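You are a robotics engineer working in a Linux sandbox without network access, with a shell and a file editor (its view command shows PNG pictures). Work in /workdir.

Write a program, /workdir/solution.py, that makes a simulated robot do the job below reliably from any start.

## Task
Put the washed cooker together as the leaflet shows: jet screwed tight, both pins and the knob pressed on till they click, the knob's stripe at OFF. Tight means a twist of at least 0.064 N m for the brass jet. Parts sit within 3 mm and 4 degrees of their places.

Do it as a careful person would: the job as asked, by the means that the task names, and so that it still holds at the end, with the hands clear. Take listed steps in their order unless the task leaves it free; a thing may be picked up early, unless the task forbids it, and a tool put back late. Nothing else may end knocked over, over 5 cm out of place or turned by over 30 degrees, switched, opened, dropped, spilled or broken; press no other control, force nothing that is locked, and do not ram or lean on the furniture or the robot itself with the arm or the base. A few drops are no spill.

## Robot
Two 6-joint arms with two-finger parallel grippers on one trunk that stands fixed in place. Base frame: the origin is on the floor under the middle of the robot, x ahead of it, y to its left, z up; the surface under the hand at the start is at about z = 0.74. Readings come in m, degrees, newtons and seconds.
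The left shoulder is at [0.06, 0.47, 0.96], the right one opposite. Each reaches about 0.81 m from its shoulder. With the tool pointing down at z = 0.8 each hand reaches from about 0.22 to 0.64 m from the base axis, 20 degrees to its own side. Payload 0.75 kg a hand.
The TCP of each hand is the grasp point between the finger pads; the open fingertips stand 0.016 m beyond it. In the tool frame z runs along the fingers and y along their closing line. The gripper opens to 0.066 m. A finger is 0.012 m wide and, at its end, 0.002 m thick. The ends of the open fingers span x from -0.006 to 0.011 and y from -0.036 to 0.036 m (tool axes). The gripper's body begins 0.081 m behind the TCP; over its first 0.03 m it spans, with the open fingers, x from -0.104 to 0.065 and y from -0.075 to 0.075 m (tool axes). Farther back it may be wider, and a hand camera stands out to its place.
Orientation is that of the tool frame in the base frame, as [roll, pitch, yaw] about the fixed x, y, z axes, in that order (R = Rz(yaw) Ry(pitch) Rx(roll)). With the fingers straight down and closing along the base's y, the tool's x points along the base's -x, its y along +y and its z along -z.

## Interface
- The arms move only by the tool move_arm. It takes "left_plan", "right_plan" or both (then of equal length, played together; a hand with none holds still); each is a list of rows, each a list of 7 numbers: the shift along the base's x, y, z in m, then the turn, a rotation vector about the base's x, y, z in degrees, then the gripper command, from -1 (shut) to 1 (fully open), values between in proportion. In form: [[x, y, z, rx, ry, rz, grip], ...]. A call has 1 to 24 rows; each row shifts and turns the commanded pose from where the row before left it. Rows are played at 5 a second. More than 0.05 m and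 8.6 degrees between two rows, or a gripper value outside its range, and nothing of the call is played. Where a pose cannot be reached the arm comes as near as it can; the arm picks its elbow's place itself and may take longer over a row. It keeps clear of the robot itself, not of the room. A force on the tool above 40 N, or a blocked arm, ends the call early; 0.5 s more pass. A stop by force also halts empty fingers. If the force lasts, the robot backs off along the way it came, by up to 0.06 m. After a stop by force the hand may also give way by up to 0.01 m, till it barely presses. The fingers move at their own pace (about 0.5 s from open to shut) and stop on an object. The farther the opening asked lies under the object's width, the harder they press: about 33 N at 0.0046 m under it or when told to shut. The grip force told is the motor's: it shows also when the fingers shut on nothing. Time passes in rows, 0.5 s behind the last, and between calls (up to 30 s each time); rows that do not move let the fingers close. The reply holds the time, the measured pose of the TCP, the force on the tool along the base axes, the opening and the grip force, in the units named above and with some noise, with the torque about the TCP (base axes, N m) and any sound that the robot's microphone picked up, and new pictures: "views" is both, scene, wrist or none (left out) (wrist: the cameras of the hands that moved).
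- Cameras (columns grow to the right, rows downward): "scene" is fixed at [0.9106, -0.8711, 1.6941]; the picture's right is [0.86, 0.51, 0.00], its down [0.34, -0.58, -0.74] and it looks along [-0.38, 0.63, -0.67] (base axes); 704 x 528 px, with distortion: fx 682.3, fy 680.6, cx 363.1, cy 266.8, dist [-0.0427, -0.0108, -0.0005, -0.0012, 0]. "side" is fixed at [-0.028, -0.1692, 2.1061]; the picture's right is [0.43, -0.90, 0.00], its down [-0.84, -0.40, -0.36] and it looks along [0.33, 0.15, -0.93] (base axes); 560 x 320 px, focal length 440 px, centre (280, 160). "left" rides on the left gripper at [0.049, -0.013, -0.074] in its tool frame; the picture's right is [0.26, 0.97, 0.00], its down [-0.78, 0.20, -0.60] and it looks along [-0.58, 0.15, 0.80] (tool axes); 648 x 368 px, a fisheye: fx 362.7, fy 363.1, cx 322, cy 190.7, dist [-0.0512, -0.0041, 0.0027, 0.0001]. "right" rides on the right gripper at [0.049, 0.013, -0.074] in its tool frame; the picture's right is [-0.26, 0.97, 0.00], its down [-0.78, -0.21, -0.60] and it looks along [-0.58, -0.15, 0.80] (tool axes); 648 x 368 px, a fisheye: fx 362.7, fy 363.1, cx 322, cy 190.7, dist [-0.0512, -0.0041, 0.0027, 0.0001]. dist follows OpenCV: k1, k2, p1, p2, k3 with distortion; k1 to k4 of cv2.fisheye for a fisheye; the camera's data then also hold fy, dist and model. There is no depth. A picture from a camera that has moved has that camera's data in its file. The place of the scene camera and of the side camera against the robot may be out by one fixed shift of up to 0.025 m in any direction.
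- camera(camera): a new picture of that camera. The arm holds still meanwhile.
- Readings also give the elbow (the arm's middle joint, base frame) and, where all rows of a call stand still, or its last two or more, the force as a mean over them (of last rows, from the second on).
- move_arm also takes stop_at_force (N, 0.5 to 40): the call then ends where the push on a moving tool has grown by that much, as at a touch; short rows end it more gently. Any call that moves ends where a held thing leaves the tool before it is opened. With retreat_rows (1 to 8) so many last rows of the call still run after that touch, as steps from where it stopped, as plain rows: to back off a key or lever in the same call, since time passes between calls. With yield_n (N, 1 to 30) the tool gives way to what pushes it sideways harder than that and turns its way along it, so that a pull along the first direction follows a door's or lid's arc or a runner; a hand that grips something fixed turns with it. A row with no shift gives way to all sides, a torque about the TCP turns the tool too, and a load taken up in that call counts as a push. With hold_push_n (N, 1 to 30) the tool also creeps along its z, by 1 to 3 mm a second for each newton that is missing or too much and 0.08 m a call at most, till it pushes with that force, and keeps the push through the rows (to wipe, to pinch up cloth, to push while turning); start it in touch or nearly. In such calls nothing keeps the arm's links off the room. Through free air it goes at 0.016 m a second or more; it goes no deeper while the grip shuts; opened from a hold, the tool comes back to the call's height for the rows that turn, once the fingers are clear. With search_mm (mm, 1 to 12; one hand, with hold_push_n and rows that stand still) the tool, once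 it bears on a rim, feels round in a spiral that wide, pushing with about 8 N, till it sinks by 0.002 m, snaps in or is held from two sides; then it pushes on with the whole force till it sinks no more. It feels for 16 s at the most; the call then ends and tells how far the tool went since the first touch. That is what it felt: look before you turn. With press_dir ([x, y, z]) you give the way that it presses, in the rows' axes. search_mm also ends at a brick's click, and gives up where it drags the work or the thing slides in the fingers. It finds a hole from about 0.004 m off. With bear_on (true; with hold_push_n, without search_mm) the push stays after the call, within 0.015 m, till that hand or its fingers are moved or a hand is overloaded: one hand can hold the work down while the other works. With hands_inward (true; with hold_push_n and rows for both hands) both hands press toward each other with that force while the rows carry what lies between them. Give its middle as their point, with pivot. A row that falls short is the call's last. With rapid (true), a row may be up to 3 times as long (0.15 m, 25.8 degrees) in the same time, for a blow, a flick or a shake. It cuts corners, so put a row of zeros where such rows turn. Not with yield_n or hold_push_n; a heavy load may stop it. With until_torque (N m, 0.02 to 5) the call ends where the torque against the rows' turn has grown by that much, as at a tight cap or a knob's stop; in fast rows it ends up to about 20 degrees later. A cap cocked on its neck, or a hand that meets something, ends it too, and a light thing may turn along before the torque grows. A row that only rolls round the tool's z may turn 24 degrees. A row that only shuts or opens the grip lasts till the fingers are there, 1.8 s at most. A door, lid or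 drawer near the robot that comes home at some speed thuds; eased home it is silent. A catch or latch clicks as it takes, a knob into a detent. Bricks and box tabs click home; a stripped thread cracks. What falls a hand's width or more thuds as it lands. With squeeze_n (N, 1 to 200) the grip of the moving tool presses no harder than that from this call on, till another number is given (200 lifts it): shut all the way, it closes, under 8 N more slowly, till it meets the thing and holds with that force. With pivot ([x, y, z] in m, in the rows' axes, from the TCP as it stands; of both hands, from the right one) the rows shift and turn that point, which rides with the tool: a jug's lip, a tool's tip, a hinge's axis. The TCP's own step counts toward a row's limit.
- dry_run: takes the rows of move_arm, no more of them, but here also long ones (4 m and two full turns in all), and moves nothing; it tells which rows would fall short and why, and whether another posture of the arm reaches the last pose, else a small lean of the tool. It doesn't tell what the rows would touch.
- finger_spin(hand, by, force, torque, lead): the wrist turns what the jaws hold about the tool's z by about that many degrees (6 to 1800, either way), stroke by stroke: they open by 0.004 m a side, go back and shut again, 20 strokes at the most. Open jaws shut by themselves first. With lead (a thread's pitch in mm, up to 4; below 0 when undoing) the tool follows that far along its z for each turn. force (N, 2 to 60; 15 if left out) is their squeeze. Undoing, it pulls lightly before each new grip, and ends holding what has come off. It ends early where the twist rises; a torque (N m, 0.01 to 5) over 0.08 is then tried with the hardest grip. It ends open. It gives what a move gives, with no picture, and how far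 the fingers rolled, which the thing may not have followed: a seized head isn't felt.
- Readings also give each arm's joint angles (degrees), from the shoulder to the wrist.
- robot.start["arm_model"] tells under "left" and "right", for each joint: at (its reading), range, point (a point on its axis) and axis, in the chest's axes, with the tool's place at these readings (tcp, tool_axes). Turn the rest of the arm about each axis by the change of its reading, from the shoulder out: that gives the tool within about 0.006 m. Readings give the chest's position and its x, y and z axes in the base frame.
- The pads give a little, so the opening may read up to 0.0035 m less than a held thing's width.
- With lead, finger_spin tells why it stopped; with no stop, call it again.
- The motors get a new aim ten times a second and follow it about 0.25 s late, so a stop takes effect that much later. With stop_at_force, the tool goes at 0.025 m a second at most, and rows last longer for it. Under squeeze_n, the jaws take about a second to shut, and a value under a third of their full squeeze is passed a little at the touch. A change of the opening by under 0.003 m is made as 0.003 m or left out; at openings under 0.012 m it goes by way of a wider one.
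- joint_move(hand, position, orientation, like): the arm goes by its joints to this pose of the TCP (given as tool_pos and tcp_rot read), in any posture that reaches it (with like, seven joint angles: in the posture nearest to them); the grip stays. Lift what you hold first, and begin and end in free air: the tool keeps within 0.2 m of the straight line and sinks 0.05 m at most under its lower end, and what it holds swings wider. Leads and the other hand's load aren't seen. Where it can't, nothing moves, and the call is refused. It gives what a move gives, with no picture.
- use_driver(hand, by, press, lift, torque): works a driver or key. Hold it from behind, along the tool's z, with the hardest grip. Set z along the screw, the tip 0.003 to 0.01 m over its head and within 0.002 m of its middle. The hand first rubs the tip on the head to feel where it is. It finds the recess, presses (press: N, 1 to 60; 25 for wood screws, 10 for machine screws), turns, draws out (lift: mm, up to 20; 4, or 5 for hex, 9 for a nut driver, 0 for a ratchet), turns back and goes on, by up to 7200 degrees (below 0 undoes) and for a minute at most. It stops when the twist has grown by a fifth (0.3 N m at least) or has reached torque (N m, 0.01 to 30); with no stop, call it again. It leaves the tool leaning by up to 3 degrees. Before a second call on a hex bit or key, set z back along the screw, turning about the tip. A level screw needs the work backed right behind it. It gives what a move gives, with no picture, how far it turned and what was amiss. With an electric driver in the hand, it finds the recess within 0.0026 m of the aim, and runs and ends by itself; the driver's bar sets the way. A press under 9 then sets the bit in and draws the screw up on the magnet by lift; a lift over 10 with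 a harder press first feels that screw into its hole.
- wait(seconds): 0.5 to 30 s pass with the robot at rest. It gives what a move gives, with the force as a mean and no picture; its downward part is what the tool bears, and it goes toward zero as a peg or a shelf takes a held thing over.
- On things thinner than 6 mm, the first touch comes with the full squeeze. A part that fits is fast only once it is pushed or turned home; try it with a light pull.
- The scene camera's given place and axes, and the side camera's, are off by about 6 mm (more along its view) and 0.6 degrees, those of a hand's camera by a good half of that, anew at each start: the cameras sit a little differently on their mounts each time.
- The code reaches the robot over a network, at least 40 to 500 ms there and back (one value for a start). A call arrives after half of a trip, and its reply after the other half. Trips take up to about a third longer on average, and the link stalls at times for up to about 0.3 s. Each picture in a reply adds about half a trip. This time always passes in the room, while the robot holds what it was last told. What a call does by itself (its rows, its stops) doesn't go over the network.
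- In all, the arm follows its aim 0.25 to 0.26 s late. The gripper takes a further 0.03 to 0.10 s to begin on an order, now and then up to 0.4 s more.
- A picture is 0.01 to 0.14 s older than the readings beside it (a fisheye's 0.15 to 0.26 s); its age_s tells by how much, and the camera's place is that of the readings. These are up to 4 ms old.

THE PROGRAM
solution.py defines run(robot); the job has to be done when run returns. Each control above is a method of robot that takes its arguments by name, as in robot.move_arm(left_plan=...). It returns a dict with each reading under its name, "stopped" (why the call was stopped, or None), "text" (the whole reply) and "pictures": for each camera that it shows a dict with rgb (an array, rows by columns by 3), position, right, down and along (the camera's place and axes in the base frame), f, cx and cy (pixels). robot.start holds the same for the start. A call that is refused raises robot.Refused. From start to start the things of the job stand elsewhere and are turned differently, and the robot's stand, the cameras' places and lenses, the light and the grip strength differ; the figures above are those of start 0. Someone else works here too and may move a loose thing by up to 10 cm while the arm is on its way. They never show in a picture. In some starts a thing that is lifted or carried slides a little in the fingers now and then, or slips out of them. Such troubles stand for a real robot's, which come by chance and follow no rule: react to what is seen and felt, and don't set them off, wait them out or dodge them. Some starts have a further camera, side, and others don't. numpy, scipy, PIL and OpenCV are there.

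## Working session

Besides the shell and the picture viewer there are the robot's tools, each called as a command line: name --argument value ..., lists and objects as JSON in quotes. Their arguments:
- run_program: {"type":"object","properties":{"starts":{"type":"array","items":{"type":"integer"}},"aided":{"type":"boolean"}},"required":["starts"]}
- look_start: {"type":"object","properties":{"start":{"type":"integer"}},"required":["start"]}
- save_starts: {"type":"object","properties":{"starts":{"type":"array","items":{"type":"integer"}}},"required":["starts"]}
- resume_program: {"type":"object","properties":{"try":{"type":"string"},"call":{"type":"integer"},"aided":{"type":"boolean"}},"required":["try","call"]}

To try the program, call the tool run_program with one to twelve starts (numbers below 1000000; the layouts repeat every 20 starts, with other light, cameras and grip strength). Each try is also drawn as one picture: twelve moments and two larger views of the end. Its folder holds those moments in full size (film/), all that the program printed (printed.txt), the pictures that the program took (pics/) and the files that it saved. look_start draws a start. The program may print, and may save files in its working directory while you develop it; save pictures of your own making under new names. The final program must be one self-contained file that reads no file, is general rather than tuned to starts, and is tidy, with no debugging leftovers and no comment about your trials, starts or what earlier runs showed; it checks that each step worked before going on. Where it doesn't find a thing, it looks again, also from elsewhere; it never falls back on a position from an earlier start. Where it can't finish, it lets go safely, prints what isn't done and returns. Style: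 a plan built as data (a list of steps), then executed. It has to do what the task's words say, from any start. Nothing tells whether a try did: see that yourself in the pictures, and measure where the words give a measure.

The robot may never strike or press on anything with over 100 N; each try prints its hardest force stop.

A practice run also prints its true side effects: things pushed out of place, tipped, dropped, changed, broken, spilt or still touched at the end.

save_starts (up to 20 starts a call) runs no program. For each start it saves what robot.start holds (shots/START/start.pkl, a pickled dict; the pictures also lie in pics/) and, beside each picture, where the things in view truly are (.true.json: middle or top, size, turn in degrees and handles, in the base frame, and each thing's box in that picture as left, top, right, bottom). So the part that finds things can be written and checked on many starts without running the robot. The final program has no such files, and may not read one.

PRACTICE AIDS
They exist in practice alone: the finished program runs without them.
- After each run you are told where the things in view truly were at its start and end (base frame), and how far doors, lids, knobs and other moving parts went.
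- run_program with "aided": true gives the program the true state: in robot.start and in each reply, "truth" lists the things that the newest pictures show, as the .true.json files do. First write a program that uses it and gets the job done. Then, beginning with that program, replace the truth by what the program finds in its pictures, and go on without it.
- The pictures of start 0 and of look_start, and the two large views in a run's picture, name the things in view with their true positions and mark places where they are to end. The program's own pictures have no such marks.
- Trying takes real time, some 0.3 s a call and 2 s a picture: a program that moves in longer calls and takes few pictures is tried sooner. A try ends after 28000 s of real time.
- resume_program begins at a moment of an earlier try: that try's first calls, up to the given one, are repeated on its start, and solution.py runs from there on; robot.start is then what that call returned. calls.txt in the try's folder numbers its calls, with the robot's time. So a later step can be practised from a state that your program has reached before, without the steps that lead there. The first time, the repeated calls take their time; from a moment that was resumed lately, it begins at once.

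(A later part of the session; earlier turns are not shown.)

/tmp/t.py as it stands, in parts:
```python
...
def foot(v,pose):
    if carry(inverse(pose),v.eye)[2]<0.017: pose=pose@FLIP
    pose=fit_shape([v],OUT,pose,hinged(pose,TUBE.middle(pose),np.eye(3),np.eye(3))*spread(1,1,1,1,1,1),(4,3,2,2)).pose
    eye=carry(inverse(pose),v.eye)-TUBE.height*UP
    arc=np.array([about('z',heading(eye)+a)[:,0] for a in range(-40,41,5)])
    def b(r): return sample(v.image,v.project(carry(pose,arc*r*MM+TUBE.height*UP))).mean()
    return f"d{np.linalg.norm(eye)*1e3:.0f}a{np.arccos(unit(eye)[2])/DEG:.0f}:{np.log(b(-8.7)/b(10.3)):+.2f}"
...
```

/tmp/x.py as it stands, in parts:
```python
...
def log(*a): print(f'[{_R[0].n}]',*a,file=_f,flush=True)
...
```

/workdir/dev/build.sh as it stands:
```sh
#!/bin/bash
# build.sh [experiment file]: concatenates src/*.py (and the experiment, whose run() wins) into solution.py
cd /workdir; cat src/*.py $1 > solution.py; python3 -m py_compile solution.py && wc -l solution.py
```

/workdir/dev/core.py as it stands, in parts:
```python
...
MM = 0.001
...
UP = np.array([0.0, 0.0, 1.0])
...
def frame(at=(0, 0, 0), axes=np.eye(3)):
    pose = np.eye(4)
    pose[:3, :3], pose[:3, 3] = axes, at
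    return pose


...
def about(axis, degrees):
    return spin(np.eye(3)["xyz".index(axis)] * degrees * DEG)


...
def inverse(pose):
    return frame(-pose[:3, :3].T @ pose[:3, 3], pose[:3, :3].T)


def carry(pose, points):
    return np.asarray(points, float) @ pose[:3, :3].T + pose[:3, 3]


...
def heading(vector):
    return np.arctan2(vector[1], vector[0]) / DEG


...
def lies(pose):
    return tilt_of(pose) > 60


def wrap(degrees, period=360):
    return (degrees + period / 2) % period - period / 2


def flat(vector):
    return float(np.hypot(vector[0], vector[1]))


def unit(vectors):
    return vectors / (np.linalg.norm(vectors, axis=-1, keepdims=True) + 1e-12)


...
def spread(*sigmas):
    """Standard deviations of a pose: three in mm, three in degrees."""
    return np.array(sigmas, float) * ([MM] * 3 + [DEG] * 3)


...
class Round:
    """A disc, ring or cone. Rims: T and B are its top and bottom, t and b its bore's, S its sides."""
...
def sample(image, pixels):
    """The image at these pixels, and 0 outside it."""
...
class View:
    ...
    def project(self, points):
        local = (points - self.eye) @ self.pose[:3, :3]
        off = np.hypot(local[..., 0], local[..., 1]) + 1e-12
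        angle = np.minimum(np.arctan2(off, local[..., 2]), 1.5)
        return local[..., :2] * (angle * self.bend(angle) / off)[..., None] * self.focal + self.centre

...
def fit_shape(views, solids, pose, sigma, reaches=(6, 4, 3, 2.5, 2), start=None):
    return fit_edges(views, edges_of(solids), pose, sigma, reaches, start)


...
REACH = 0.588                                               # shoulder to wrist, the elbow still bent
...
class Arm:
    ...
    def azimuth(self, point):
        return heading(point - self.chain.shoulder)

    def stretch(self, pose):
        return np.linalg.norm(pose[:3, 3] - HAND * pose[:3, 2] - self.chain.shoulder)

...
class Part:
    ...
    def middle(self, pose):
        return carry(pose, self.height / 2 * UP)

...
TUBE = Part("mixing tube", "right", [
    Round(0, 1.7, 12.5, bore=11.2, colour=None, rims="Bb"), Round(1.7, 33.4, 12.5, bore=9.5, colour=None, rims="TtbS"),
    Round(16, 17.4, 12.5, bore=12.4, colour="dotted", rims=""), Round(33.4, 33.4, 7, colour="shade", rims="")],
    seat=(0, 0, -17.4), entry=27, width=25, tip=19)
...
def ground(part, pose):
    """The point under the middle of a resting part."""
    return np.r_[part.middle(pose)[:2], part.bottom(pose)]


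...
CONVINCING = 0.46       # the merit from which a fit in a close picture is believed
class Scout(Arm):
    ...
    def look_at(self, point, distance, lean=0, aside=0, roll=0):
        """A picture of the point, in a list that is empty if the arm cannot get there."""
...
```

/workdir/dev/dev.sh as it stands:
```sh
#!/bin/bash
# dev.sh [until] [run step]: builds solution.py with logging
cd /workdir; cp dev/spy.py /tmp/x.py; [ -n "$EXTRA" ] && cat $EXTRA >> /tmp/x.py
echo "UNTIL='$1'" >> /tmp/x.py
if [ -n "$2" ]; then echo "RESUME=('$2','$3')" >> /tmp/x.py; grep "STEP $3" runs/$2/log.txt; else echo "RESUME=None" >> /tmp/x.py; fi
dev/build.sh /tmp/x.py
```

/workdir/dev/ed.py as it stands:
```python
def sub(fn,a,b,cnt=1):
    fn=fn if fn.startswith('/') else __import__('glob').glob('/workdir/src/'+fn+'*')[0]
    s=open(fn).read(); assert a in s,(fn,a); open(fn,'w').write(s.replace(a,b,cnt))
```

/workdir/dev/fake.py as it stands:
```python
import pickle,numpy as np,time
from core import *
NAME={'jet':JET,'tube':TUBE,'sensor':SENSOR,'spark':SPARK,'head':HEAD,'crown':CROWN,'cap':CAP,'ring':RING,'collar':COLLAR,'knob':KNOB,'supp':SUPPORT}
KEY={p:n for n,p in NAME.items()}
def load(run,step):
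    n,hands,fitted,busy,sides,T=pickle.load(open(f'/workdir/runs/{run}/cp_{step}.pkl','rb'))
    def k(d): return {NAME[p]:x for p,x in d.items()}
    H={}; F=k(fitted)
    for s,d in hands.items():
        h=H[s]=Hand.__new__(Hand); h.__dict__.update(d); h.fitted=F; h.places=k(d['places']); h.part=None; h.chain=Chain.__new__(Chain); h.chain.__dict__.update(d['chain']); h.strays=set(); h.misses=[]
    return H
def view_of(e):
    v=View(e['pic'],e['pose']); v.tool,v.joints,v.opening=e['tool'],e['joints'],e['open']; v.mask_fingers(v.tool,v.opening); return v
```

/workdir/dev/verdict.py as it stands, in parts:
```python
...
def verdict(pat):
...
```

```bash
cd /workdir/dev; cat ed.py; python3 - <<'EOF'
from ed import sub
sub('h_scout','''(abs(points[:, 0] - 0.49) < 0.31) & (abs(points[:, 1]) < 0.62) & (np.hypot(*points.T[:2]) > 0.28)''','''(points[:, 0] > PLATFORM) & (points[:, 0] < 0.8) & (abs(points[:, 1]) < 0.62)''')
sub('d_arm','''HAND = 0.2  ''','''PLATFORM = 0.245                                            # at table height the robot's own body ends here
HAND = 0.2  ''')
sub('d_arm','''        if self.stretch(pose) > REACH - margin:
            return False
''','''        over = pose[2, 3] - 0.76
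        if self.stretch(pose) > REACH - margin or over < 0.14 and pose[0, 3] < PLATFORM - over / 3:
            return False
''')
sub('f_zfind','''def spot(view''','''def footed(view, pose):
    """The pose of the lying tube, with its chamfered end as its foot. A chamfer shifts the dark bore toward the eye."""
    over_end = frame(TUBE.height * UP, about("x", 180))
    if carry(inverse(pose), view.eye)[2] < TUBE.height / 2:
        pose = pose @ over_end
    outside = [Round(0, TUBE.height / MM, TUBE.radius / MM, rims="TS")]
    end = fit_shape([view], outside, pose, spread(1, 1, 1, 1, 1, 1), (4, 3, 2, 2)).pose @ frame(TUBE.height * UP)
    eye = unit(carry(inverse(end), view.eye))
    arc = np.array([about("z", heading(eye) + turn)[:, 0] for turn in range(-40, 41, 5)])
    far, near = (sample(view.image, view.project(carry(end, arc * radius * MM))).mean() + 1 for radius in (-8.7, 10.3))
    return pose @ over_end if np.log(far / near) > min(0, 0.4 - 1.4 * eye[2]) else pose


def spot(view''')
sub('h_scout','''                for view in self.look_at(part.middle(guess), 260 if part.radius > 50 * MM else 170):''','''                aside = wrap(heading(guess[:3, 2]) - self.azimuth(near), 180) * lies(guess)
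                stand = part.middle(guess), 260 if part.radius > 50 * MM else 170
                for view in self.look_at(*stand, aside=aside) or self.look_at(*stand):''')
sub('h_scout','''                    if fit.merit > CONVINCING and flat(ground(part, fit.pose) - near) < 20 * MM:
                        self.places[part] = fit.pose
''','''                    expected = flat(ground(part, fit.pose) - near) < 20 * MM and lies(fit.pose) == lies(guess)
                    if fit.merit > CONVINCING and expected:
                        self.places[part] = footed(view, fit.pose) if part is TUBE and lies(guess) else fit.pose
''')
sub('k_job','''        for _ in range(6):
            hand = self.use''','''        for _ in range(8):
            hand = self.use''')
EOF
cd /workdir; dev/dev.sh; cat dev/verdict.py
```

```text
def sub(fn,a,b,cnt=1):
    fn=fn if fn.startswith('/') else __import__('glob').glob('/workdir/src/'+fn+'*')[0]
    s=open(fn).read(); assert a in s,(fn,a); open(fn,'w').write(s.replace(a,b,cnt))
1974 solution.py
import pickle,glob,sys,numpy as np
from core import *
NAME={'jet':JET,'tube':TUBE,'sensor':SENSOR,'spark':SPARK,'head':HEAD,'crown':CROWN,'cap':CAP,'ring':RING,'collar':COLLAR,'knob':KNOB,'supp':SUPPORT}
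def verdict(pat):
    for d in sorted(glob.glob(f'/workdir/runs/{pat}*')):
        try: L=pickle.load(open(d+'/log.pkl','rb')); T=L[-1]['truth']; b=T['body']
        except Exception: print(d[-12:],'no log'); continue
        C=upright([*b['centre'][:2],COOKER_TOP],b['yaw']+90)@frame([24.7*MM,0,0]); o=''
        for n,p in NAME.items():
            if n not in T: continue
            t=T[n]; q=(carry(inverse(C),[*t['centre'][:2],t['foot_top_z'][0]])-p.seat)*1e3; y=wrap(t['yaw']-b['yaw'],p.period) if n in('knob','supp') else 0
            bad=flat(q)>3 or abs(q[2])>2.5 or t['tilt']>3 or abs(y)>3
            if bad or n in('sensor','spark','knob','supp'): o+=f" {n}{'!' if bad else ''} {flat(q):.0f}/{q[2]:.0f}/t{t['tilt']}"+(f'/y{y:.0f}' if n in('knob','supp') else '')
        print(d.split('/')[-1],o)
```

run_program --starts '[50,58,45,117,51,52]' --aided true

```text
start 50: the program ran to its end; ended at 1329 s after 758 calls; force stops 0; side effects: none; picture: runs/043_start50/film.png
truly, at the start (base frame, m): spare cooker body middle [0.408, 0.028, 0.785], turned -88.0 degrees; mixing tube middle [0.527, -0.388, 0.761], turned -90.0 degrees; burner head middle [0.31, -0.199, 0.755], turned -90.0 degrees; brass burner crown middle [0.31, -0.301, 0.754], turned -90.0 degrees; burner cap middle [0.362, -0.386, 0.751], turned -90.0 degrees; drip ring middle [0.48, -0.249, 0.753], turned -90.0 degrees; spare pan support middle [0.472, 0.335, 0.774], turned -89.0 degrees; knob collar middle [0.298, 0.421, 0.748], turned -89.0 degrees; brass jet middle [0.447, -0.388, 0.754], turned 90.0 degrees; spare cooker knob middle [0.276, 0.34, 0.756], turned 160.0 degrees; spark pin middle [0.301, 0.238, 0.765], turned 91.0 degrees; flame sensor middle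 [0.301, 0.278, 0.765], turned 91.0 degrees; pin block middle [0.301, 0.258, 0.75], turned -89.0 degrees; pan support tray middle [0.418, 0.335, 0.747], turned -89.0 degrees; burner tray middle [0.418, -0.285, 0.747], turned -90.0 degrees; cooker leaflet middle [0.715, 0.11, 0.873], turned -87.0 degrees
truly, at the end (base frame, m): spare cooker body middle [0.408, 0.029, 0.785], turned -88.0 degrees; mixing tube middle [0.432, 0.029, 0.809], turned -54.0 degrees; burner head middle [0.433, 0.029, 0.818], turned -122.0 degrees; brass burner crown middle [0.433, 0.03, 0.828], turned -139.0 degrees; burner cap middle [0.433, 0.031, 0.84], turned -107.0 degrees; drip ring middle [0.433, 0.03, 0.819], turned -36.0 degrees; spare pan support middle [0.434, 0.029, 0.84], turned -179.0 degrees; knob collar middle [0.306, -0.063, 0.815], turned 117.0 degrees; spare cooker knob middle [0.306, -0.063, 0.832], turned -88.0 degrees; spark pin middle [0.394, 0.065, 0.831], turned 93.0 degrees; flame sensor middle [0.397, -0.009, 0.831], turned 80.0 degrees; pan support tray middle [0.418, 0.335, 0.747], turned -89.0 degrees; pin block middle [0.3, 0.259, 0.75], turned -89.0 degrees; burner tray middle [0.418, -0.285, 0.747], turned -90.0 degrees
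The cooker is put together.

start 58: the program ran to its end; ended at 1607 s after 843 calls; force stops 0; side effects: none; picture: runs/043_start58/film.png
truly, at the start (base frame, m): spare cooker body middle [0.477, 0.028, 0.785], turned -3.0 degrees; mixing tube middle [0.57, -0.383, 0.761], turned -90.0 degrees; burner head middle [0.352, -0.194, 0.755], turned -90.0 degrees; brass burner crown middle [0.352, -0.296, 0.754], turned -90.0 degrees; burner cap middle [0.405, -0.381, 0.751], turned -90.0 degrees; drip ring middle [0.522, -0.244, 0.753], turned -90.0 degrees; spare pan support middle [0.5, 0.356, 0.774], turned -85.0 degrees; knob collar middle [0.327, 0.435, 0.748], turned -68.0 degrees; brass jet middle [0.49, -0.383, 0.754], turned 90.0 degrees; spare cooker knob middle [0.359, 0.338, 0.756], turned -4.0 degrees; spark pin middle [0.338, 0.245, 0.765], turned 95.0 degrees; flame sensor middle [0.334, 0.285, 0.765], turned 95.0 degrees; burner tray middle [0.46, -0.28, 0.747], turned -90.0 degrees; pin block middle [0.336, 0.265, 0.75], turned -85.0 degrees; pan support tray middle [0.446, 0.351, 0.747], turned -85.0 degrees; cooker leaflet middle [0.751, -0.025, 0.873], turned -94.0 degrees
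truly, at the end (base frame, m): spare cooker body middle [0.479, 0.028, 0.785], turned -3.0 degrees; mixing tube middle [0.481, 0.053, 0.809], turned -29.0 degrees; burner head middle [0.482, 0.053, 0.818], turned -121.0 degrees; brass burner crown middle [0.482, 0.053, 0.828], turned -39.0 degrees; burner cap middle [0.482, 0.054, 0.84], turned -100.0 degrees; drip ring middle [0.479, 0.054, 0.819], turned -41.0 degrees; spare pan support middle [0.481, 0.053, 0.84], turned -93.0 degrees; knob collar middle [0.561, -0.081, 0.815], turned -51.0 degrees; spare cooker knob middle [0.561, -0.081, 0.832], turned -2.0 degrees; spark pin middle [0.442, 0.018, 0.831], turned 88.0 degrees; flame sensor middle [0.515, 0.014, 0.83], turned 32.0 degrees; pin block middle [0.334, 0.265, 0.75], turned -85.0 degrees; pan support tray middle [0.446, 0.351, 0.747], turned -85.0 degrees; burner tray middle [0.46, -0.28, 0.747], turned -90.0 degrees
The cooker is put together.

start 45: the program ran to its end; ended at 1876 s after 899 calls; force stops 0; side effects: none; picture: runs/043_start45/film.png
truly, at the start (base frame, m): spare cooker body middle [0.51, -0.02, 0.785], turned -90.0 degrees; mixing tube middle [0.752, -0.43, 0.757], turned 168.0 degrees; burner head middle [0.422, -0.223, 0.755], turned -102.0 degrees; brass burner crown middle [0.401, -0.323, 0.754], turned -102.0 degrees; burner cap middle [0.435, -0.417, 0.751], turned -102.0 degrees; drip ring middle [0.578, -0.307, 0.753], turned -102.0 degrees; spare pan support middle [0.546, 0.314, 0.774], turned 102.0 degrees; knob collar middle [0.384, 0.38, 0.748], turned -90.0 degrees; brass jet middle [0.518, -0.437, 0.754], turned 78.0 degrees; spare cooker knob middle [0.383, 0.306, 0.756], turned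 -90.0 degrees; spark pin middle [0.383, 0.197, 0.765], turned 90.0 degrees; flame sensor middle [0.383, 0.237, 0.765], turned 90.0 degrees; pin block middle [0.383, 0.217, 0.75], turned -90.0 degrees; pan support tray middle [0.501, 0.291, 0.747], turned -90.0 degrees
truly, at the end (base frame, m): spare cooker body middle [0.511, -0.02, 0.785], turned -90.0 degrees; mixing tube middle [0.536, -0.02, 0.809], turned -145.0 degrees; burner head middle [0.535, -0.02, 0.818], turned -124.0 degrees; brass burner crown middle [0.535, -0.021, 0.828], turned -31.0 degrees; burner cap middle [0.535, -0.021, 0.84], turned -103.0 degrees; drip ring middle [0.535, -0.019, 0.819], turned -26.0 degrees; spare pan support middle [0.535, -0.019, 0.84], turned -1.0 degrees; knob collar middle [0.406, -0.108, 0.815], turned -103.0 degrees; spare cooker knob middle [0.406, -0.108, 0.832], turned -90.0 degrees; spark pin middle [0.499, 0.017, 0.831], turned 85.0 degrees; flame sensor middle [0.499, -0.057, 0.831], turned 30.0 degrees; pin block middle [0.382, 0.217, 0.75], turned -91.0 degrees; burner tray middle [0.51, -0.33, 0.747], turned -102.0 degrees; pan support tray middle [0.501, 0.291, 0.747], turned -90.0 degrees
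pan support: the pan support is not to be seen in the hand
pan support: the pan support is not to be seen in the hand
stopped in row 8 (left hand): the held thing left the tool; the commanded pose is now the measured one
pan support: the fingers met something beside the pan support
The cooker is put together.

start 117: the program ran to its end; ended at 1936 s after 962 calls; force stops 1, the hardest at 44 N; side effects: none; picture: runs/043_start117/film.png
truly, at the start (base frame, m): spare cooker body middle [0.471, -0.024, 0.785], turned -86.0 degrees; mixing tube middle [0.66, -0.437, 0.752], turned 84.0 degrees; burner head middle [0.352, -0.244, 0.755], turned -90.0 degrees; brass burner crown middle [0.352, -0.346, 0.754], turned -90.0 degrees; burner cap middle [0.405, -0.431, 0.751], turned -90.0 degrees; drip ring middle [0.522, -0.294, 0.753], turned -90.0 degrees; spare pan support middle [0.508, 0.302, 0.774], turned -83.0 degrees; knob collar middle [0.338, 0.366, 0.748], turned -38.0 degrees; brass jet middle [0.49, -0.433, 0.754], turned 90.0 degrees; spare cooker knob middle [0.317, 0.296, 0.756], turned -173.0 degrees; spark pin middle [0.349, 0.187, 0.765], turned 97.0 degrees; flame sensor middle [0.344, 0.227, 0.765], turned 97.0 degrees; pin block middle [0.346, 0.207, 0.75], turned -83.0 degrees; burner tray middle [0.46, -0.33, 0.747], turned -90.0 degrees; pan support tray middle [0.454, 0.296, 0.747], turned -83.0 degrees
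truly, at the end (base frame, m): spare cooker body middle [0.471, -0.025, 0.785], turned -86.0 degrees; mixing tube middle [0.495, -0.023, 0.809], turned 103.0 degrees; burner head middle [0.496, -0.023, 0.818], turned -121.0 degrees; brass burner crown middle [0.496, -0.024, 0.828], turned -110.0 degrees; burner cap middle [0.497, -0.024, 0.84], turned -110.0 degrees; drip ring middle [0.495, -0.023, 0.819], turned -83.0 degrees; spare pan support middle [0.497, -0.024, 0.84], turned 3.0 degrees; knob collar middle [0.373, -0.12, 0.815], turned -33.0 degrees; spare cooker knob middle [0.372, -0.12, 0.832], turned -86.0 degrees; spark pin middle [0.457, 0.01, 0.832], turned 89.0 degrees; flame sensor middle [0.461, -0.062, 0.831], turned 46.0 degrees; burner tray middle [0.46, -0.33, 0.747], turned -90.0 degrees; pan support tray middle [0.455, 0.296, 0.747], turned -83.0 degrees; pin block middle [0.348, 0.204, 0.75], turned -85.0 degrees; blue t-shirt middle [0.513, 0.749, 0.772], its own corners (two of the hem, then the upper outer ends) [[0.434, 0.745, 0.741], [0.506, 0.753, 0.741], [0.562, 0.651, 0.741], [0.458, 0.826, 0.741]], the middle of its top edge [0.597, 0.727, 0.745], 20% lying open
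pan support: stopped in row 10 (left hand): the arm was blocked; the commanded pose is now the measured one
pan support: stopped in row 12 (left hand): the force on the tool passed its limit at 44 N (the readings are from after the stop); the commanded pose is now the measured one
The cooker is put together.

start 51: the program ran to its end; ended at 1457 s after 780 calls; force stops 0; side effects: none; picture: runs/043_start51/film.png
truly, at the start (base frame, m): spare cooker body middle [0.436, 0.029, 0.785], turned -94.0 degrees; mixing tube middle [0.574, -0.389, 0.761], turned -88.0 degrees; burner head middle [0.35, -0.207, 0.755], turned -88.0 degrees; brass burner crown middle [0.353, -0.309, 0.754], turned -88.0 degrees; burner cap middle [0.409, -0.392, 0.751], turned -88.0 degrees; drip ring middle [0.522, -0.252, 0.753], turned -88.0 degrees; spare pan support middle [0.504, 0.342, 0.774], turned -90.0 degrees; knob collar middle [0.331, 0.429, 0.748], turned -90.0 degrees; brass jet middle [0.494, -0.392, 0.754], turned 92.0 degrees; spare cooker knob middle [0.32, 0.347, 0.756], turned 164.0 degrees; spark pin middle [0.332, 0.246, 0.765], turned 90.0 degrees; flame sensor middle [0.332, 0.286, 0.765], turned 90.0 degrees; pin block middle [0.332, 0.266, 0.75], turned -90.0 degrees; pan support tray middle [0.45, 0.342, 0.747], turned -90.0 degrees; burner tray middle [0.461, -0.29, 0.747], turned -88.0 degrees; cooker leaflet middle [0.745, 0.091, 0.873], turned -89.0 degrees
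truly, at the end (base frame, m): spare cooker body middle [0.436, 0.029, 0.785], turned -94.0 degrees; mixing tube middle [0.461, 0.027, 0.809], turned -45.0 degrees; burner head middle [0.461, 0.026, 0.818], turned -32.0 degrees; brass burner crown middle [0.461, 0.026, 0.828], turned -7.0 degrees; burner cap middle [0.462, 0.027, 0.84], turned 30.0 degrees; drip ring middle [0.461, 0.028, 0.819], turned -37.0 degrees; spare pan support middle [0.46, 0.028, 0.84], turned -95.0 degrees; knob collar middle [0.326, -0.051, 0.815], turned -96.0 degrees; spare cooker knob middle [0.326, -0.052, 0.832], turned -94.0 degrees; spark pin middle [0.427, 0.067, 0.831], turned 77.0 degrees; flame sensor middle [0.422, -0.007, 0.832], turned 80.0 degrees; pin block middle [0.33, 0.27, 0.75], turned -90.0 degrees; pan support tray middle [0.45, 0.342, 0.747], turned -90.0 degrees; burner tray middle [0.461, -0.29, 0.747], turned -88.0 degrees
The cooker is put together.

start 52: the program ran to its end; ended at 502 s after 228 calls; force stops 0; side effects: none; picture: runs/043_start52/film.png
truly, at the start (base frame, m): spare cooker body middle [0.465, 0.07, 0.785], turned -89.0 degrees; mixing tube middle [0.558, -0.338, 0.761], turned 4.0 degrees; burner head middle [0.344, -0.16, 0.755], turned -87.0 degrees; brass burner crown middle [0.349, -0.262, 0.754], turned -87.0 degrees; burner cap middle [0.407, -0.344, 0.751], turned -87.0 degrees; drip ring middle [0.516, -0.201, 0.753], turned -87.0 degrees; spare pan support middle [0.512, 0.341, 0.774], turned -170.0 degrees; knob collar middle [0.336, 0.465, 0.748], turned 33.0 degrees; brass jet middle [0.492, -0.342, 0.754], turned 93.0 degrees; spare cooker knob middle [0.345, 0.389, 0.756], turned -93.0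 degrees; spark pin middle [0.339, 0.28, 0.765], turned 87.0 degrees; flame sensor middle [0.341, 0.32, 0.765], turned 87.0 degrees; pin block middle [0.34, 0.3, 0.75], turned -93.0 degrees; burner tray middle [0.456, -0.24, 0.747], turned -87.0 degrees; pan support tray middle [0.462, 0.368, 0.747], turned -93.0 degrees
truly, at the end (base frame, m): spare cooker body middle [0.466, 0.07, 0.785], turned -89.0 degrees; mixing tube middle [0.558, -0.338, 0.761], turned 4.0 degrees; burner head middle [0.344, -0.16, 0.755], turned -87.0 degrees; brass burner crown middle [0.349, -0.262, 0.754], turned -87.0 degrees; burner cap middle [0.407, -0.344, 0.751], turned -87.0 degrees; drip ring middle [0.516, -0.201, 0.753], turned -87.0 degrees; spare pan support middle [0.512, 0.341, 0.774], turned -170.0 degrees; knob collar middle [0.336, 0.465, 0.748], turned 33.0 degrees; brass jet middle [0.491, 0.07, 0.81], turned 88.0 degrees; spare cooker knob middle [0.345, 0.389, 0.756], turned -93.0 degrees; spark pin middle [0.339, 0.28, 0.765], turned 87.0 degrees; flame sensor middle [0.341, 0.32, 0.765], turned 87.0 degrees; pin block middle [0.34, 0.3, 0.75], turned -93.0 degrees; pan support tray middle [0.462, 0.368, 0.747], turned -93.0 degrees; burner tray middle [0.456, -0.24, 0.747], turned -87.0 degrees
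brass jet: the brass jet is out of reach
brass jet: the brass jet is out of reach
brass jet: the brass jet is out of reach
brass jet: the brass jet is out of reach
brass jet: the brass jet is out of reach
brass jet: the brass jet is out of reach
Not done: brass jet (tighten), mixing tube (set down), flame sensor (press on), spark pin (press on), flame sensor (straighten), spark pin (straighten), burner head (set down), burner crown (set down), burner cap (set down), drip ring (set down), flame sensor (straighten), spark pin (straighten), knob collar (set down), knob (press on), knob (straighten), pan support (hinge on).
```

```bash
cd /workdir; cd dev; cat ../src/*.py > core.py; python3 -c "
from verdict import *
verdict('043')"; cd ..; for s in 50 58 45 117 51; do echo == $s; grep -E "STEP|again|RECOVER|HEARD.*pop" runs/043_start$s/log.txt | sed -E 's/^\[([0-9]+)\] +/\1:/; s/STEP //; s/ [0-9]+s$//' | cut -c1-90 | tr '\n' ' '; echo; done; grep -A14 "STEP jetT" runs/043_start52/log.txt | cut -c1-200; grep -B22 "STEP jetT" runs/043_start52/log.txt | cut -c1-200
```

```text
043_start117  sensor 1/0/t0 spark! 1/1/t7 knob 0/0/t0/y0 supp 2/1/t0/y-1
043_start45  sensor 0/0/t0 spark 0/0/t1 knob 0/0/t0/y0 supp 1/1/t0/y-1
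043_start50  sensor 1/-1/t1 spark 1/0/t0 knob 0/0/t0/y0 supp 2/1/t0/y-1
043_start51  sensor 1/1/t1 spark 1/0/t1 knob 1/0/t0/y0 supp 1/1/t0/y-1
043_start52  tube! 414/-48/t0 sensor! 309/-66/t0 spark! 207/-66/t0 head! 273/-63/t0 crown! 361/-74/t0 cap! 423/-88/t0 ring! 273/-66/t0 collar! 486/-66/t0 knob! 409/-75/t0/y-4 supp! 271/-66/t0/y9
043_start58  sensor 0/-1/t1 spark 1/0/t0 knob 1/0/t0/y1 supp 1/1/t0/y0
== 50
86:jet 125:jetT 225:tube 266:sensor 318:spark 365:sensorS 396:sparkS 422:head 466:crown 511:cap 551:ring 598:sensorR 607:sparkR 616:collar 661:knob 704:knobR 714:supp 
== 58
86:jet 135:jetT 234:tube 277:sensor 326:spark 373:sensorS 402:sparkS 430:head 475:crown 516:cap 556:ring 604:sensorR 613:sparkR 622:collar 708:knob 792:knobR 798:supp 
== 45
89:jet 130:jetT 227:tube 271:sensor 347:spark 394:sensorS 423:sparkS 448:head 513:crown 557:cap 596:ring 641:sensorR 650:sparkR 659:collar 708:knob 787:knobR 793:supp 821:RECOVER  the pan support is not to be seen in the hand  823:again supp 1 826:RECOVER  the pan support is not to be seen in the hand  829:RECOVER  the pan support is not to be seen in the hand {'name': 'spare pan support', ' 833:again supp 2 853:RECOVER  the fingers met something beside the pan support  856:again supp 3 
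== 117
86:jet 131:jetT 227:tube 320:sensor 382:spark 438:sensorS 468:sparkS 497:head 544:crown 589:cap 631:ring 680:sensorR 689:sparkR 698:collar 747:knob 838:knobR 844:supp 875:RECOVER  stopped in row 10 (left hand): the arm was blocked; the commanded pose is now 878:again supp 1 879:RECOVER  stopped in row 12 (left hand): the force on the tool passed its limit at 44 N 883:again supp 2 
== 51
86:jet 135:jetT 231:tube 274:sensor 321:spark 367:sensorS 397:sparkS 422:head 467:crown 508:cap 550:ring 616:sensorR 625:sparkR 634:collar 679:knob 725:knobR 735:supp 
[131] STEP jetT 282s
[133]   see_cooker True [ 0.1 -0.   0.   0.   0.  -0.2] 169/0.51
[134]   settle 1 [ 0.7 -0.3  0.2  0.3  0.1 -0.2]
[140]   sink [-0.6 -1.6 -2.5 -0.1 -0.  -0.3] F [-6.1, -9.4, 1.9] 169/0.51
[143]   stroke 36 False [13.7 13.7] T [-7  9] turned -72.0 T-seat [ 0.3 -0.4  3. ] yaw 64 Ttilt 0
[146]   stroke 36 False [13.7 13.7] T [-3 12] turned -71.0 T-seat [ 0.3 -0.4  3. ] yaw -7 Ttilt 0
[149]   stroke 36 False [13.7 13.7] T [-10  10] turned -76.0 T-seat [ 0.3 -0.4  2. ] yaw -83 Ttilt 0
[152]   stroke 36 False [13.7 13.7] T [5 5] turned -73.0 T-seat [ 0.3 -0.4  2. ] yaw -156 Ttilt 0
[155]   stroke 36 False [13.7 13.7] T [-10  11] turned -74.0 T-seat [ 0.3 -0.4  2. ] yaw 130 Ttilt 0
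[158]   stroke 36 False [13.7 13.7] T [ 1 13] turned -71.0 T-seat [ 0.3 -0.4  2. ] yaw 59 Ttilt 0
[161]   stroke 36 False [13.7 13.7] T [ 0 10] turned -72.0 T-seat [ 0.3 -0.4  2. ] yaw -13 Ttilt 0
[164]   stroke 36 False [13.7 13.7] T [-6 13] turned -74.0 T-seat [ 0.3 -0.4  1. ] yaw -87 Ttilt 0
[167]   stroke 36 False [13.7 13.7] T [-1  8] turned -71.0 T-seat [ 0.3 -0.4  1. ] yaw -158 Ttilt 0
[170]   stroke 36 False [13.7 13.7] T [ 5 13] turned -74.0 T-seat [ 0.3 -0.4  1. ] yaw 128 Ttilt 0
[173]   stroke 36 False [13.7 13.7] T [-10  11] turned -71.0 T-seat [ 0.3 -0.4  1. ] yaw 57 Ttilt 0
[89]   survey ring (array([ 508. , -194.3,  742.2]), 'T-err [ 2.3  1.  -1.8] Ttilt 0')
[89]   survey head (array([ 335. , -155.9,  742.1]), 'T-err [ 1.6 -0.6 -1.9] Ttilt 0')
[89]   survey crown (array([ 342.2, -258.1,  740.6]), 'T-err [ 3.2 -0.9 -3.4] Ttilt 0')
[89]   survey cap (array([ 399.2, -339.4,  744.3]), 'T-err [ 1.7 -0.5  0.3] Ttilt 0')
[89]   survey tube (array([ 551.4, -330.7,  743.9]), 'T-err [ 3.   1.4 -0.1] Ttilt 0')
[89]   survey jet (array([ 484.3, -334.9,  743.6]), 'T-err [ 1.8  1.5 -0.4] yaw -6 Ttilt 0')
[89] STEP jet 207s
[92]     spot False 0.88 0.88 at [ 484.3 -335.7  743.4] tilt 0 -50
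[92]   found right [ 484.3 -335.7  743.4] T-err [ 1.8  0.8 -0.6] yaw 1 Ttilt 0 looks 1
[92]   leg 63 right seat (42,) 0s
[92]   pick lean 42 azimuth 65 radial 18 facing 53 radial 53
[98]   settle 4 [-0.6  0.5 -0.5  0.1 -0.  -0. ]
[105]   sink [-0.1 -0.8 -0.2 -0.2 -0.6 -0.2] F [1.4, -0.2, 2.2] 106/0.72 157/0.66
[112]   held [-0.3 -0.2 -0.4 -0.1  0.   0. ] 102/0.67 1 open 13.7 T-err [1.5 1.2 1.2] yaw -1 Ttilt 0
[115]   held [ 0.1 -0.  -0.2  0.1  0.1 -0.1] 114/0.76 1 open 13.7 T-err [-0.2 -0.2  0.6] yaw -0 Ttilt 1
[115]   see_cooker True [-0.3 -0.3  0.   0.   0.  -0. ] 255/0.66
[119]   settle 4 [-0.9 -0.1 -1.  -0.2  0.   0. ]
[121]     push -4.0 [ 0.4 -0.2  3.5] rot [-0.  -0.1 -0. ] F [-2.8, -4.1, 4.4] T-seat [ 0.3 -0.4  3. ] yaw 172 Ttilt 0
[121]   dab at [-0.3 -0.   6.6] -> [ 0.7 -0.2 -3.1] T-seat [ 0.3 -0.4  3. ] yaw 172 Ttilt 0
[122]   before let go [0.7 0.1 3. ] push 0.0
[125]   left T-seat [ 0.3 -0.4  3. ] yaw 136 Ttilt 0 -> T-seat [ 0.3 -0.4  3. ] yaw 136 Ttilt 0
[131]   inspect [-0.1 -0.2  3.1] [-0.2  0.4 23.4] 156/0.76 cooker 287/0.71 298/0. | T-seat [ 0.3 -0.4  3. ] yaw 136 Ttilt 0
[131] STEP jetT 282s
```

```bash
cd /workdir; tail -32 runs/043_start52/log.txt | cut -c1-170; grep calibrated runs/043_start52/log.txt; echo; grep -A60 "STEP supp" runs/043_start45/log.txt | cut -c1-230; echo;  grep -A45 "STEP supp" runs/043_start117/log.txt | cut -c1-200
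```

```text
[155]   stroke 36 False [13.7 13.7] T [-10  11] turned -74.0 T-seat [ 0.3 -0.4  2. ] yaw 130 Ttilt 0
[158]   stroke 36 False [13.7 13.7] T [ 1 13] turned -71.0 T-seat [ 0.3 -0.4  2. ] yaw 59 Ttilt 0
[161]   stroke 36 False [13.7 13.7] T [ 0 10] turned -72.0 T-seat [ 0.3 -0.4  2. ] yaw -13 Ttilt 0
[164]   stroke 36 False [13.7 13.7] T [-6 13] turned -74.0 T-seat [ 0.3 -0.4  1. ] yaw -87 Ttilt 0
[167]   stroke 36 False [13.7 13.7] T [-1  8] turned -71.0 T-seat [ 0.3 -0.4  1. ] yaw -158 Ttilt 0
[170]   stroke 36 False [13.7 13.7] T [ 5 13] turned -74.0 T-seat [ 0.3 -0.4  1. ] yaw 128 Ttilt 0
[173]   stroke 36 False [13.7 13.7] T [-10  11] turned -71.0 T-seat [ 0.3 -0.4  1. ] yaw 57 Ttilt 0
[176]   stroke 36 False [13.7 13.7] T [-4 12] turned -72.0 T-seat [ 0.3 -0.4  1. ] yaw -15 Ttilt 0
[179]   stroke 36 False [13.3 13.7] T [14  7] turned -75.0 T-seat [ 0.3 -0.4  0. ] yaw -90 Ttilt 0
[182]   stroke 36 False [13.7 13.7] T [-9 12] turned -70.0 T-seat [-0.7 -0.4  0. ] yaw -160 Ttilt 0
[185]    STOP stopped in row 5 (right hand): the torque grew by the amount asked; the commande
[185]   stroke 36 True [13.7 13.7] T [ -6 -18] turned -19.0 T-seat [ 0.3 -0.4  0. ] yaw -179 Ttilt 0
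[188]   left T-seat [ 0.3 -0.4  0. ] yaw -179 Ttilt 0 -> T-seat [ 0.3 -0.4  0. ] yaw -179 Ttilt 0
[191]   see_cooker True [1.  0.3 0.  0.  0.  0.3] 232/0.65
[192]   settle 1 [ 0.1  0.1 -0.5  0.3  0.  -0.1]
[198]   sink [-0.4  0.2  0.   0.3 -0.4 -0.4] F [2.0, 1.9, 2.1] 232/0.65
[201]   stroke 36 False [13.7 13.7] T [ 4 19] turned -9.0 T-seat [ 0.3 -0.4  0. ] yaw 172 Ttilt 0
[204]    STOP stopped in row 3 (right hand): the torque grew by the amount asked; the commande
[204]   stroke 36 True [13.7 13.7] T [ -4 -16] turned 5.0 T-seat [ 0.3 -0.4  0. ] yaw 177 Ttilt 0
[207]   left T-seat [ 0.3 -0.4  0. ] yaw 177 Ttilt 0 -> T-seat [ 0.3 -0.4  0. ] yaw 177 Ttilt 0
[208]   RECOVER  the brass jet is out of reach 
[211]   again jetT 1
[211]   RECOVER  the brass jet is out of reach 
[214]   again jetT 2
[214]   RECOVER  the brass jet is out of reach 
[217]   again jetT 3
[217]   RECOVER  the brass jet is out of reach 
[220]   again jetT 4
[220]   RECOVER  the brass jet is out of reach 
[223]   again jetT 5
[223]   RECOVER  the brass jet is out of reach 
[228] END 511s
[32] left calibrated [-0.  -0.2  0.3  2.9  1.5  1.1 -0.  -0.   0.1] [ 0.1  0.  -0.3] [ 0.3 -0.5 -0. ] cooker [478.4  61. ] -0.3
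[77] right calibrated [ 0.  -0.4  0.5  2.1  1.3 -0.5  0.  -0.   0. ] [ 0.3  0.1 -0.8] [-0.1 -0.1 -0. ] cooker [477.9  76. ] 1.3

[793] STEP supp 1593s
[797]   find_cooker left [-0.5 -0.8  0.   0.   0.   0.4]
[800]     spot False 0.76 0.76 at [547.2 314.4 743.7] tilt 0 -172
[800]   found left [547.2 314.4 743.7] T-err [ 1.7  0.4 -0.3] yaw 0 Ttilt 0 looks 1
[800]   leg 50 left seat (39,) 0s
[800]   pick lean 39 azimuth 12 radial -18 facing -90 radial -46
[803]   settle 2 [ 0.3  0.4  0.5 -0.   0.1 -0.1]
[810]   sink [ 0.1  0.   0.1 -0.1  0.3 -0.4] F [-4.4, 1.7, 2.8] 522/0.70 923/0.71
[817]   held [-1.8 -0.7  0.6  0.5 -0.5  0.6] 256/0.60 76/0.20 196/0.41 21 open 5.4 T-err [0.9 1.  1.7] yaw 0 Ttilt 1
[821]   RECOVER  the pan support is not to be seen in the hand 
[823]   again supp 1
[826]   RECOVER  the pan support is not to be seen in the hand 
[829]    STOP stopped in row 8 (left hand): the held thing left the tool; the commanded pose i
[829]   RECOVER  the pan support is not to be seen in the hand {'name': 'spare pan support', 'centre': [0.594, 0.184, 0.809], 'size': [0.198, 0.198, 0.06], 'yaw': 16.0, 'tilt': 24, 'foot_top_z': [0.728, 0.891]}
[833]   again supp 2
[836]     spot False 0.00 0.00 at [577.2  64.7 744. ] tilt 0 0
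[836]     spot True 0.00 0.00 at [577.2  64.7 744. ] tilt 0 0
[842]     guesses 0 0.13 [] 8s
[842]     guesses 1 0.13 [([601, 187, 807], 20)] 40s
[845]     spot False 0.22 0.29 at [594.5 166.2 745.2] tilt 0 -34
[845]     spot True 0.59 0.59 at [594.3 172.1 780.9] tilt 22 82
[845]   found left [594.3 172.1 780.9] T-err [  0.3 -12.2  52.9] yaw 5 Ttilt 24 looks 4
[845]   leg 51 left seat (39,) 0s
[845]   pick lean 39 azimuth 21 radial -29 facing -90 radial -46
[848]   settle 2 [ 0.3  0.8  0.4  0.  -0.  -0.2]
[853]   sink [ 2.6 -0.4 20.6 -0.5 -0.9 -0.3] F [1.1, -0.9, 9.2] 408/0.54 722/0.54
[853]   RECOVER  the fingers met something beside the pan support 
[856]   again supp 3
[859]     spot False 0.23 0.31 at [604.5 166.2 744.4] tilt 0 28
[859]     spot True 0.60 0.60 at [594.4 172.2 780.9] tilt 22 82
[859]   found left [594.4 172.2 780.9] T-err [  0.4 -12.   52.9] yaw 5 Ttilt 24 looks 1
[859]   leg 62 left seat (39,) 0s
[859]   pick lean 39 azimuth -72 radial -29 facing -90 radial -46
[862]   settle 2 [ 0.7 -0.4  0.  -0.   0.   0.2]
[871]   sink [-0.3 -0.  -1.3  0.  -0.1 -0.1] F [-8.7, 0.2, 3.1] 496/0.63 920/0.67
[876]     push 2.0 [-43.5 196.  -19.1] rot [-0.8  0.4  0.6] F [9.8, -1.7, -8.6] T-seat [ 59.3 204.  -74.5] yaw 106 Ttilt 25
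[879]   held [ 0.1  0.2  0.8 -0.2  0.1  0.8] 264/0.55 78/0.20 173/0.37 21 open 5.4 T-err [ -1.  -11.5  53.1] yaw 4 Ttilt 24
[882]   held [-0.   0.   0.2 -0.   0.1  0.1] 259/0.53 99/0.23 200/0.42 21 open 5.4 T-err [-0.3 -0.2  1.6] yaw -0 Ttilt 1
[882]   see_cooker True [-0.3  0.2  0.   0.   0.  -0.3] 408/0.67
[885]   settle 3 [ 0.1 -0.5 -0.   0.1 -0.2 -0.1]
[888]   sink [-0.1 -0.6  1.3 -0.  -0.6 -0.3] F [-0.1, 0.9, 0.5] T-seat [-0.7  1.   1.5] yaw 89 Ttilt 0
[888]   before let go [-0.4  0.9  1.3] push 0.0
[891]   left T-seat [-0.7  1.   1.5] yaw 89 Ttilt 0 -> T-seat [-0.7  1.   0.5] yaw 89 Ttilt 0
[897]   inspect [ 0.3  1.1 -0.3] [-0.1 -0.2 -1.3] 729/0.77 cooker 649/0.73 525/0. | T-seat [-0.7  1.   0.5] yaw 89 Ttilt 0
[899] END 1969s

[844] STEP supp 1617s
[848]   find_cooker left [-0.2 -1.   0.   0.   0.  -0.3]
[851]     spot False 0.76 0.76 at [512.7 301.4 744.4] tilt 1 170
[851]   found left [512.7 301.4 744.4] T-err [ 1.9 -0.   0.4] yaw -0 Ttilt 0 looks 1
[851]   leg 37 left seat (27,) 0s
[851]   pick lean 27 azimuth 7 radial -20 facing -86 radial -48
[856]   settle 4 [-0.  -1.   0.2 -0.   0.2  0. ]
[863]   sink [ 0.   0.7  0.8 -0.   0.  -0. ] F [-4.0, 3.6, 2.6] 297/0.67 648/0.70
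[870]   held [-1.6 -0.8 -1.   0.5 -0.5  0.6] 222/0.76 1 open 5.5 T-err [0.9 0.8 2.5] yaw 0 Ttilt 1
[873]   held [19.1  0.3  6.   0.2 16.3 -0.6] 60/0.20 46/0.17 48/0.17 21 open 2.9 T-err [ -2.6 -24.   67.1] yaw 4 Ttilt 41
[873]   see_cooker True [-1.1 -1.8  0.   0.   0.   0. ] 472/0.60
[875]    STOP stopped in row 10 (left hand): the arm was blocked; the commanded pose is now th
[875]   RECOVER  stopped in row 10 (left hand): the arm was blocked; the commanded pose is now the measured 
[878]   again supp 1
[879]    STOP stopped in row 12 (left hand): the force on the tool passed its limit at 44 N (t
[879]   RECOVER  stopped in row 12 (left hand): the force on the tool passed its limit at 44 N (the reading 
[883]   again supp 2
[886]     spot False 0.00 0.00 at [529.2   7.  744. ] tilt 0 0
[886]     spot True 0.00 0.00 at [529.2   7.  744. ] tilt 0 0
[892]     guesses 0 0.13 [] 6s
[892]     guesses 1 0.13 [([521, -69, 884], 29)] 32s
[895]     spot False 0.00 0.00 at [521.2 -68.7 810.2] tilt 0 0
[895]     spot True 0.00 0.00 at [521.2 -68.7 810.2] tilt 0 0
[907]     guesses 0 0.35 [] 16s
[907]     guesses 1 0.35 [([280, 155, 813], 29)] 113s
[910]     spot False 0.24 0.36 at [302.  143.7 737.7] tilt 0 35
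[910]     spot True 0.65 0.65 at [289.1 149.9 783.5] tilt 29 160
[910]   found left [289.1 149.9 783.5] T-err [12.8 -0.6 74.5] yaw 8 Ttilt 30 looks 9
[910]   leg 44 left seat (27,) 0s
[910]   pick lean 27 azimuth -174 radial -54 facing -86 radial -49
[914]   settle 3 [-0.3 -0.1 -0.2 -0.3 -0.  -0.1]
[923]   sink [ 0.1 -0.7 -0.2 -0.6 -0.5 -0.4] F [1.0, -1.1, 2.9] 178/0.55 516/0.57
[930]   held [ 0.8 -0.4  0.3 -0.4  0.2  0. ] 142/0.50 40/0.19 74/0.28 21 open 5.6 T-err [10.2 -0.4 76.3] yaw 7 Ttilt 31
[933]   held [ 0.9  0.1  0.6 -0.1  0.4  0. ] 145/0.49 61/0.25 88/0.32 21 open 5.6 T-err [ 0.1  1.7 16. ] yaw 0 Ttilt 4
[933]   see_cooker True [ 1.   1.3  0.   0.   0.  -0.8] 435/0.62
[939]   settle 6 [-0.7 -0.3  0.3  0.  -0.   0.1]
[942]   sink [-0.5 -2.2  6.3 -0.5 -0.3 -0.3] F [-6.3, 5.8, 4.7] T-seat [ 0.2 -1.7  0.5] yaw 89 Ttilt 0
[947]   held [ 2.4  0.8  4.5 -0.1  0.7  0. ] 171/0.58 71/0.28 89/0.32 21 open 5.6 T-err [-0.3  0.3  1.7] yaw 1 Ttilt 0
[947]   see_cooker True [ 0.3 -0.8  0.   0.   0.   0. ] 442/0.62
[948]   settle 1 [ 0.4  0.3  0.8  0.  -0.2  0.1]
[951]   sink [ 0.6 -0.4  1.8 -0.2 -0.3 -0.1] F [4.1, -2.2, 4.0] T-seat [1.4 0.2 0.5] yaw 89 Ttilt 0
[951]   before let go [-0.1  1.1  2. ] push 0.0
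[954]   left T-seat [1.4 0.2 0.5] yaw 89 Ttilt 0 -> T-seat [ 1.3 -0.8  0.5] yaw 89 Ttilt 0
[960]   inspect [ 0.7 -0.2 -0.5] [-0.6 -0.3 -0.7] 670/0.73 cooker 550/0.68 499/0. | T-seat [ 1.3 -0.8  0.5] yaw 89 Ttilt 0
[962] END 2661s
```

```bash
cd /workdir/dev; python3 - <<'EOF'
from fake import *
import cv2
ims=[]
for run,ns in (('043_start45',(817,821,826)),('043_start117',(870,873,886))):
    L=pickle.load(open(f'/workdir/runs/{run}/log.pkl','rb'))
    for e in L:
        if e['n'] in ns:
            im=e['pic']['rgb'].copy(); t=e['truth']['supp']; print(run,e['n'],e['tag'],round(e['open']*1e3,1),t['centre'],t['tilt'],t['yaw'],t['foot_top_z'],np.round(e['tool'][:3,3],3))
            ims.append(cv2.resize(im,(520,296)))
cv2.imwrite('/workdir/tmp/a.png',np.vstack([np.hstack(ims[:3]),np.hstack(ims[3:6])])[...,::-1])
EOF
sed -n '815,830p' /workdir/runs/043_start45/calls.txt | cut -c1-200;  sed -n '868,880p' /workdir/runs/043_start117/calls.txt | cut -c1-200
```

```text
043_start45 817 pick 5.4 [0.544, 0.314, 0.893] 1 101.0 [0.862, 0.925] [0.494 0.304 0.925]
043_start45 821 attempt 5.8 [0.596, 0.064, 0.907] 69 -16.0 [0.772, 1.042] [0.574 0.057 0.959]
043_start45 826 attempt 5.8 [0.597, 0.062, 0.908] 71 -18.0 [0.771, 1.044] [0.572 0.052 0.959]
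043_start117 870 pick 5.5 [0.506, 0.3, 0.896] 1 -84.0 [0.865, 0.927] [0.46  0.294 0.929]
043_start117 873 attempt 2.9 [0.546, 0.048, 0.905] 41 -176.0 [0.795, 1.014] [0.537 0.061 0.936]
043_start117 886 find 65.9 [0.495, 0.049, 0.909] 58 -132.0 [0.777, 1.042] [0.43  0.031 0.901]
815 1677.7 s move_arm
816 1678.7 s move_arm
817 1679.0 s camera
818 1685.6 s move_arm
819 1687.6 s move_arm
820 1688.5 s move_arm
821 1688.8 s camera
822 1691.1 s move_arm
823 1692.5 s move_arm
824 1695.1 s move_arm
825 1696.0 s move_arm
826 1696.3 s camera
827 1698.7 s move_arm
828 1700.1 s move_arm
829 1703.0 s move_arm
830 1704.2 s move_arm
868 1697.2 s move_arm
869 1698.0 s move_arm
870 1698.2 s camera
871 1703.2 s move_arm
872 1704.1 s move_arm
873 1704.3 s camera
874 1708.4 s move_arm
875 1711.0 s move_arm
876 1712.1 s move_arm
877 1713.6 s move_arm
878 1714.5 s joint_move
879 1717.5 s move_arm
880 1718.6 s move_arm
```

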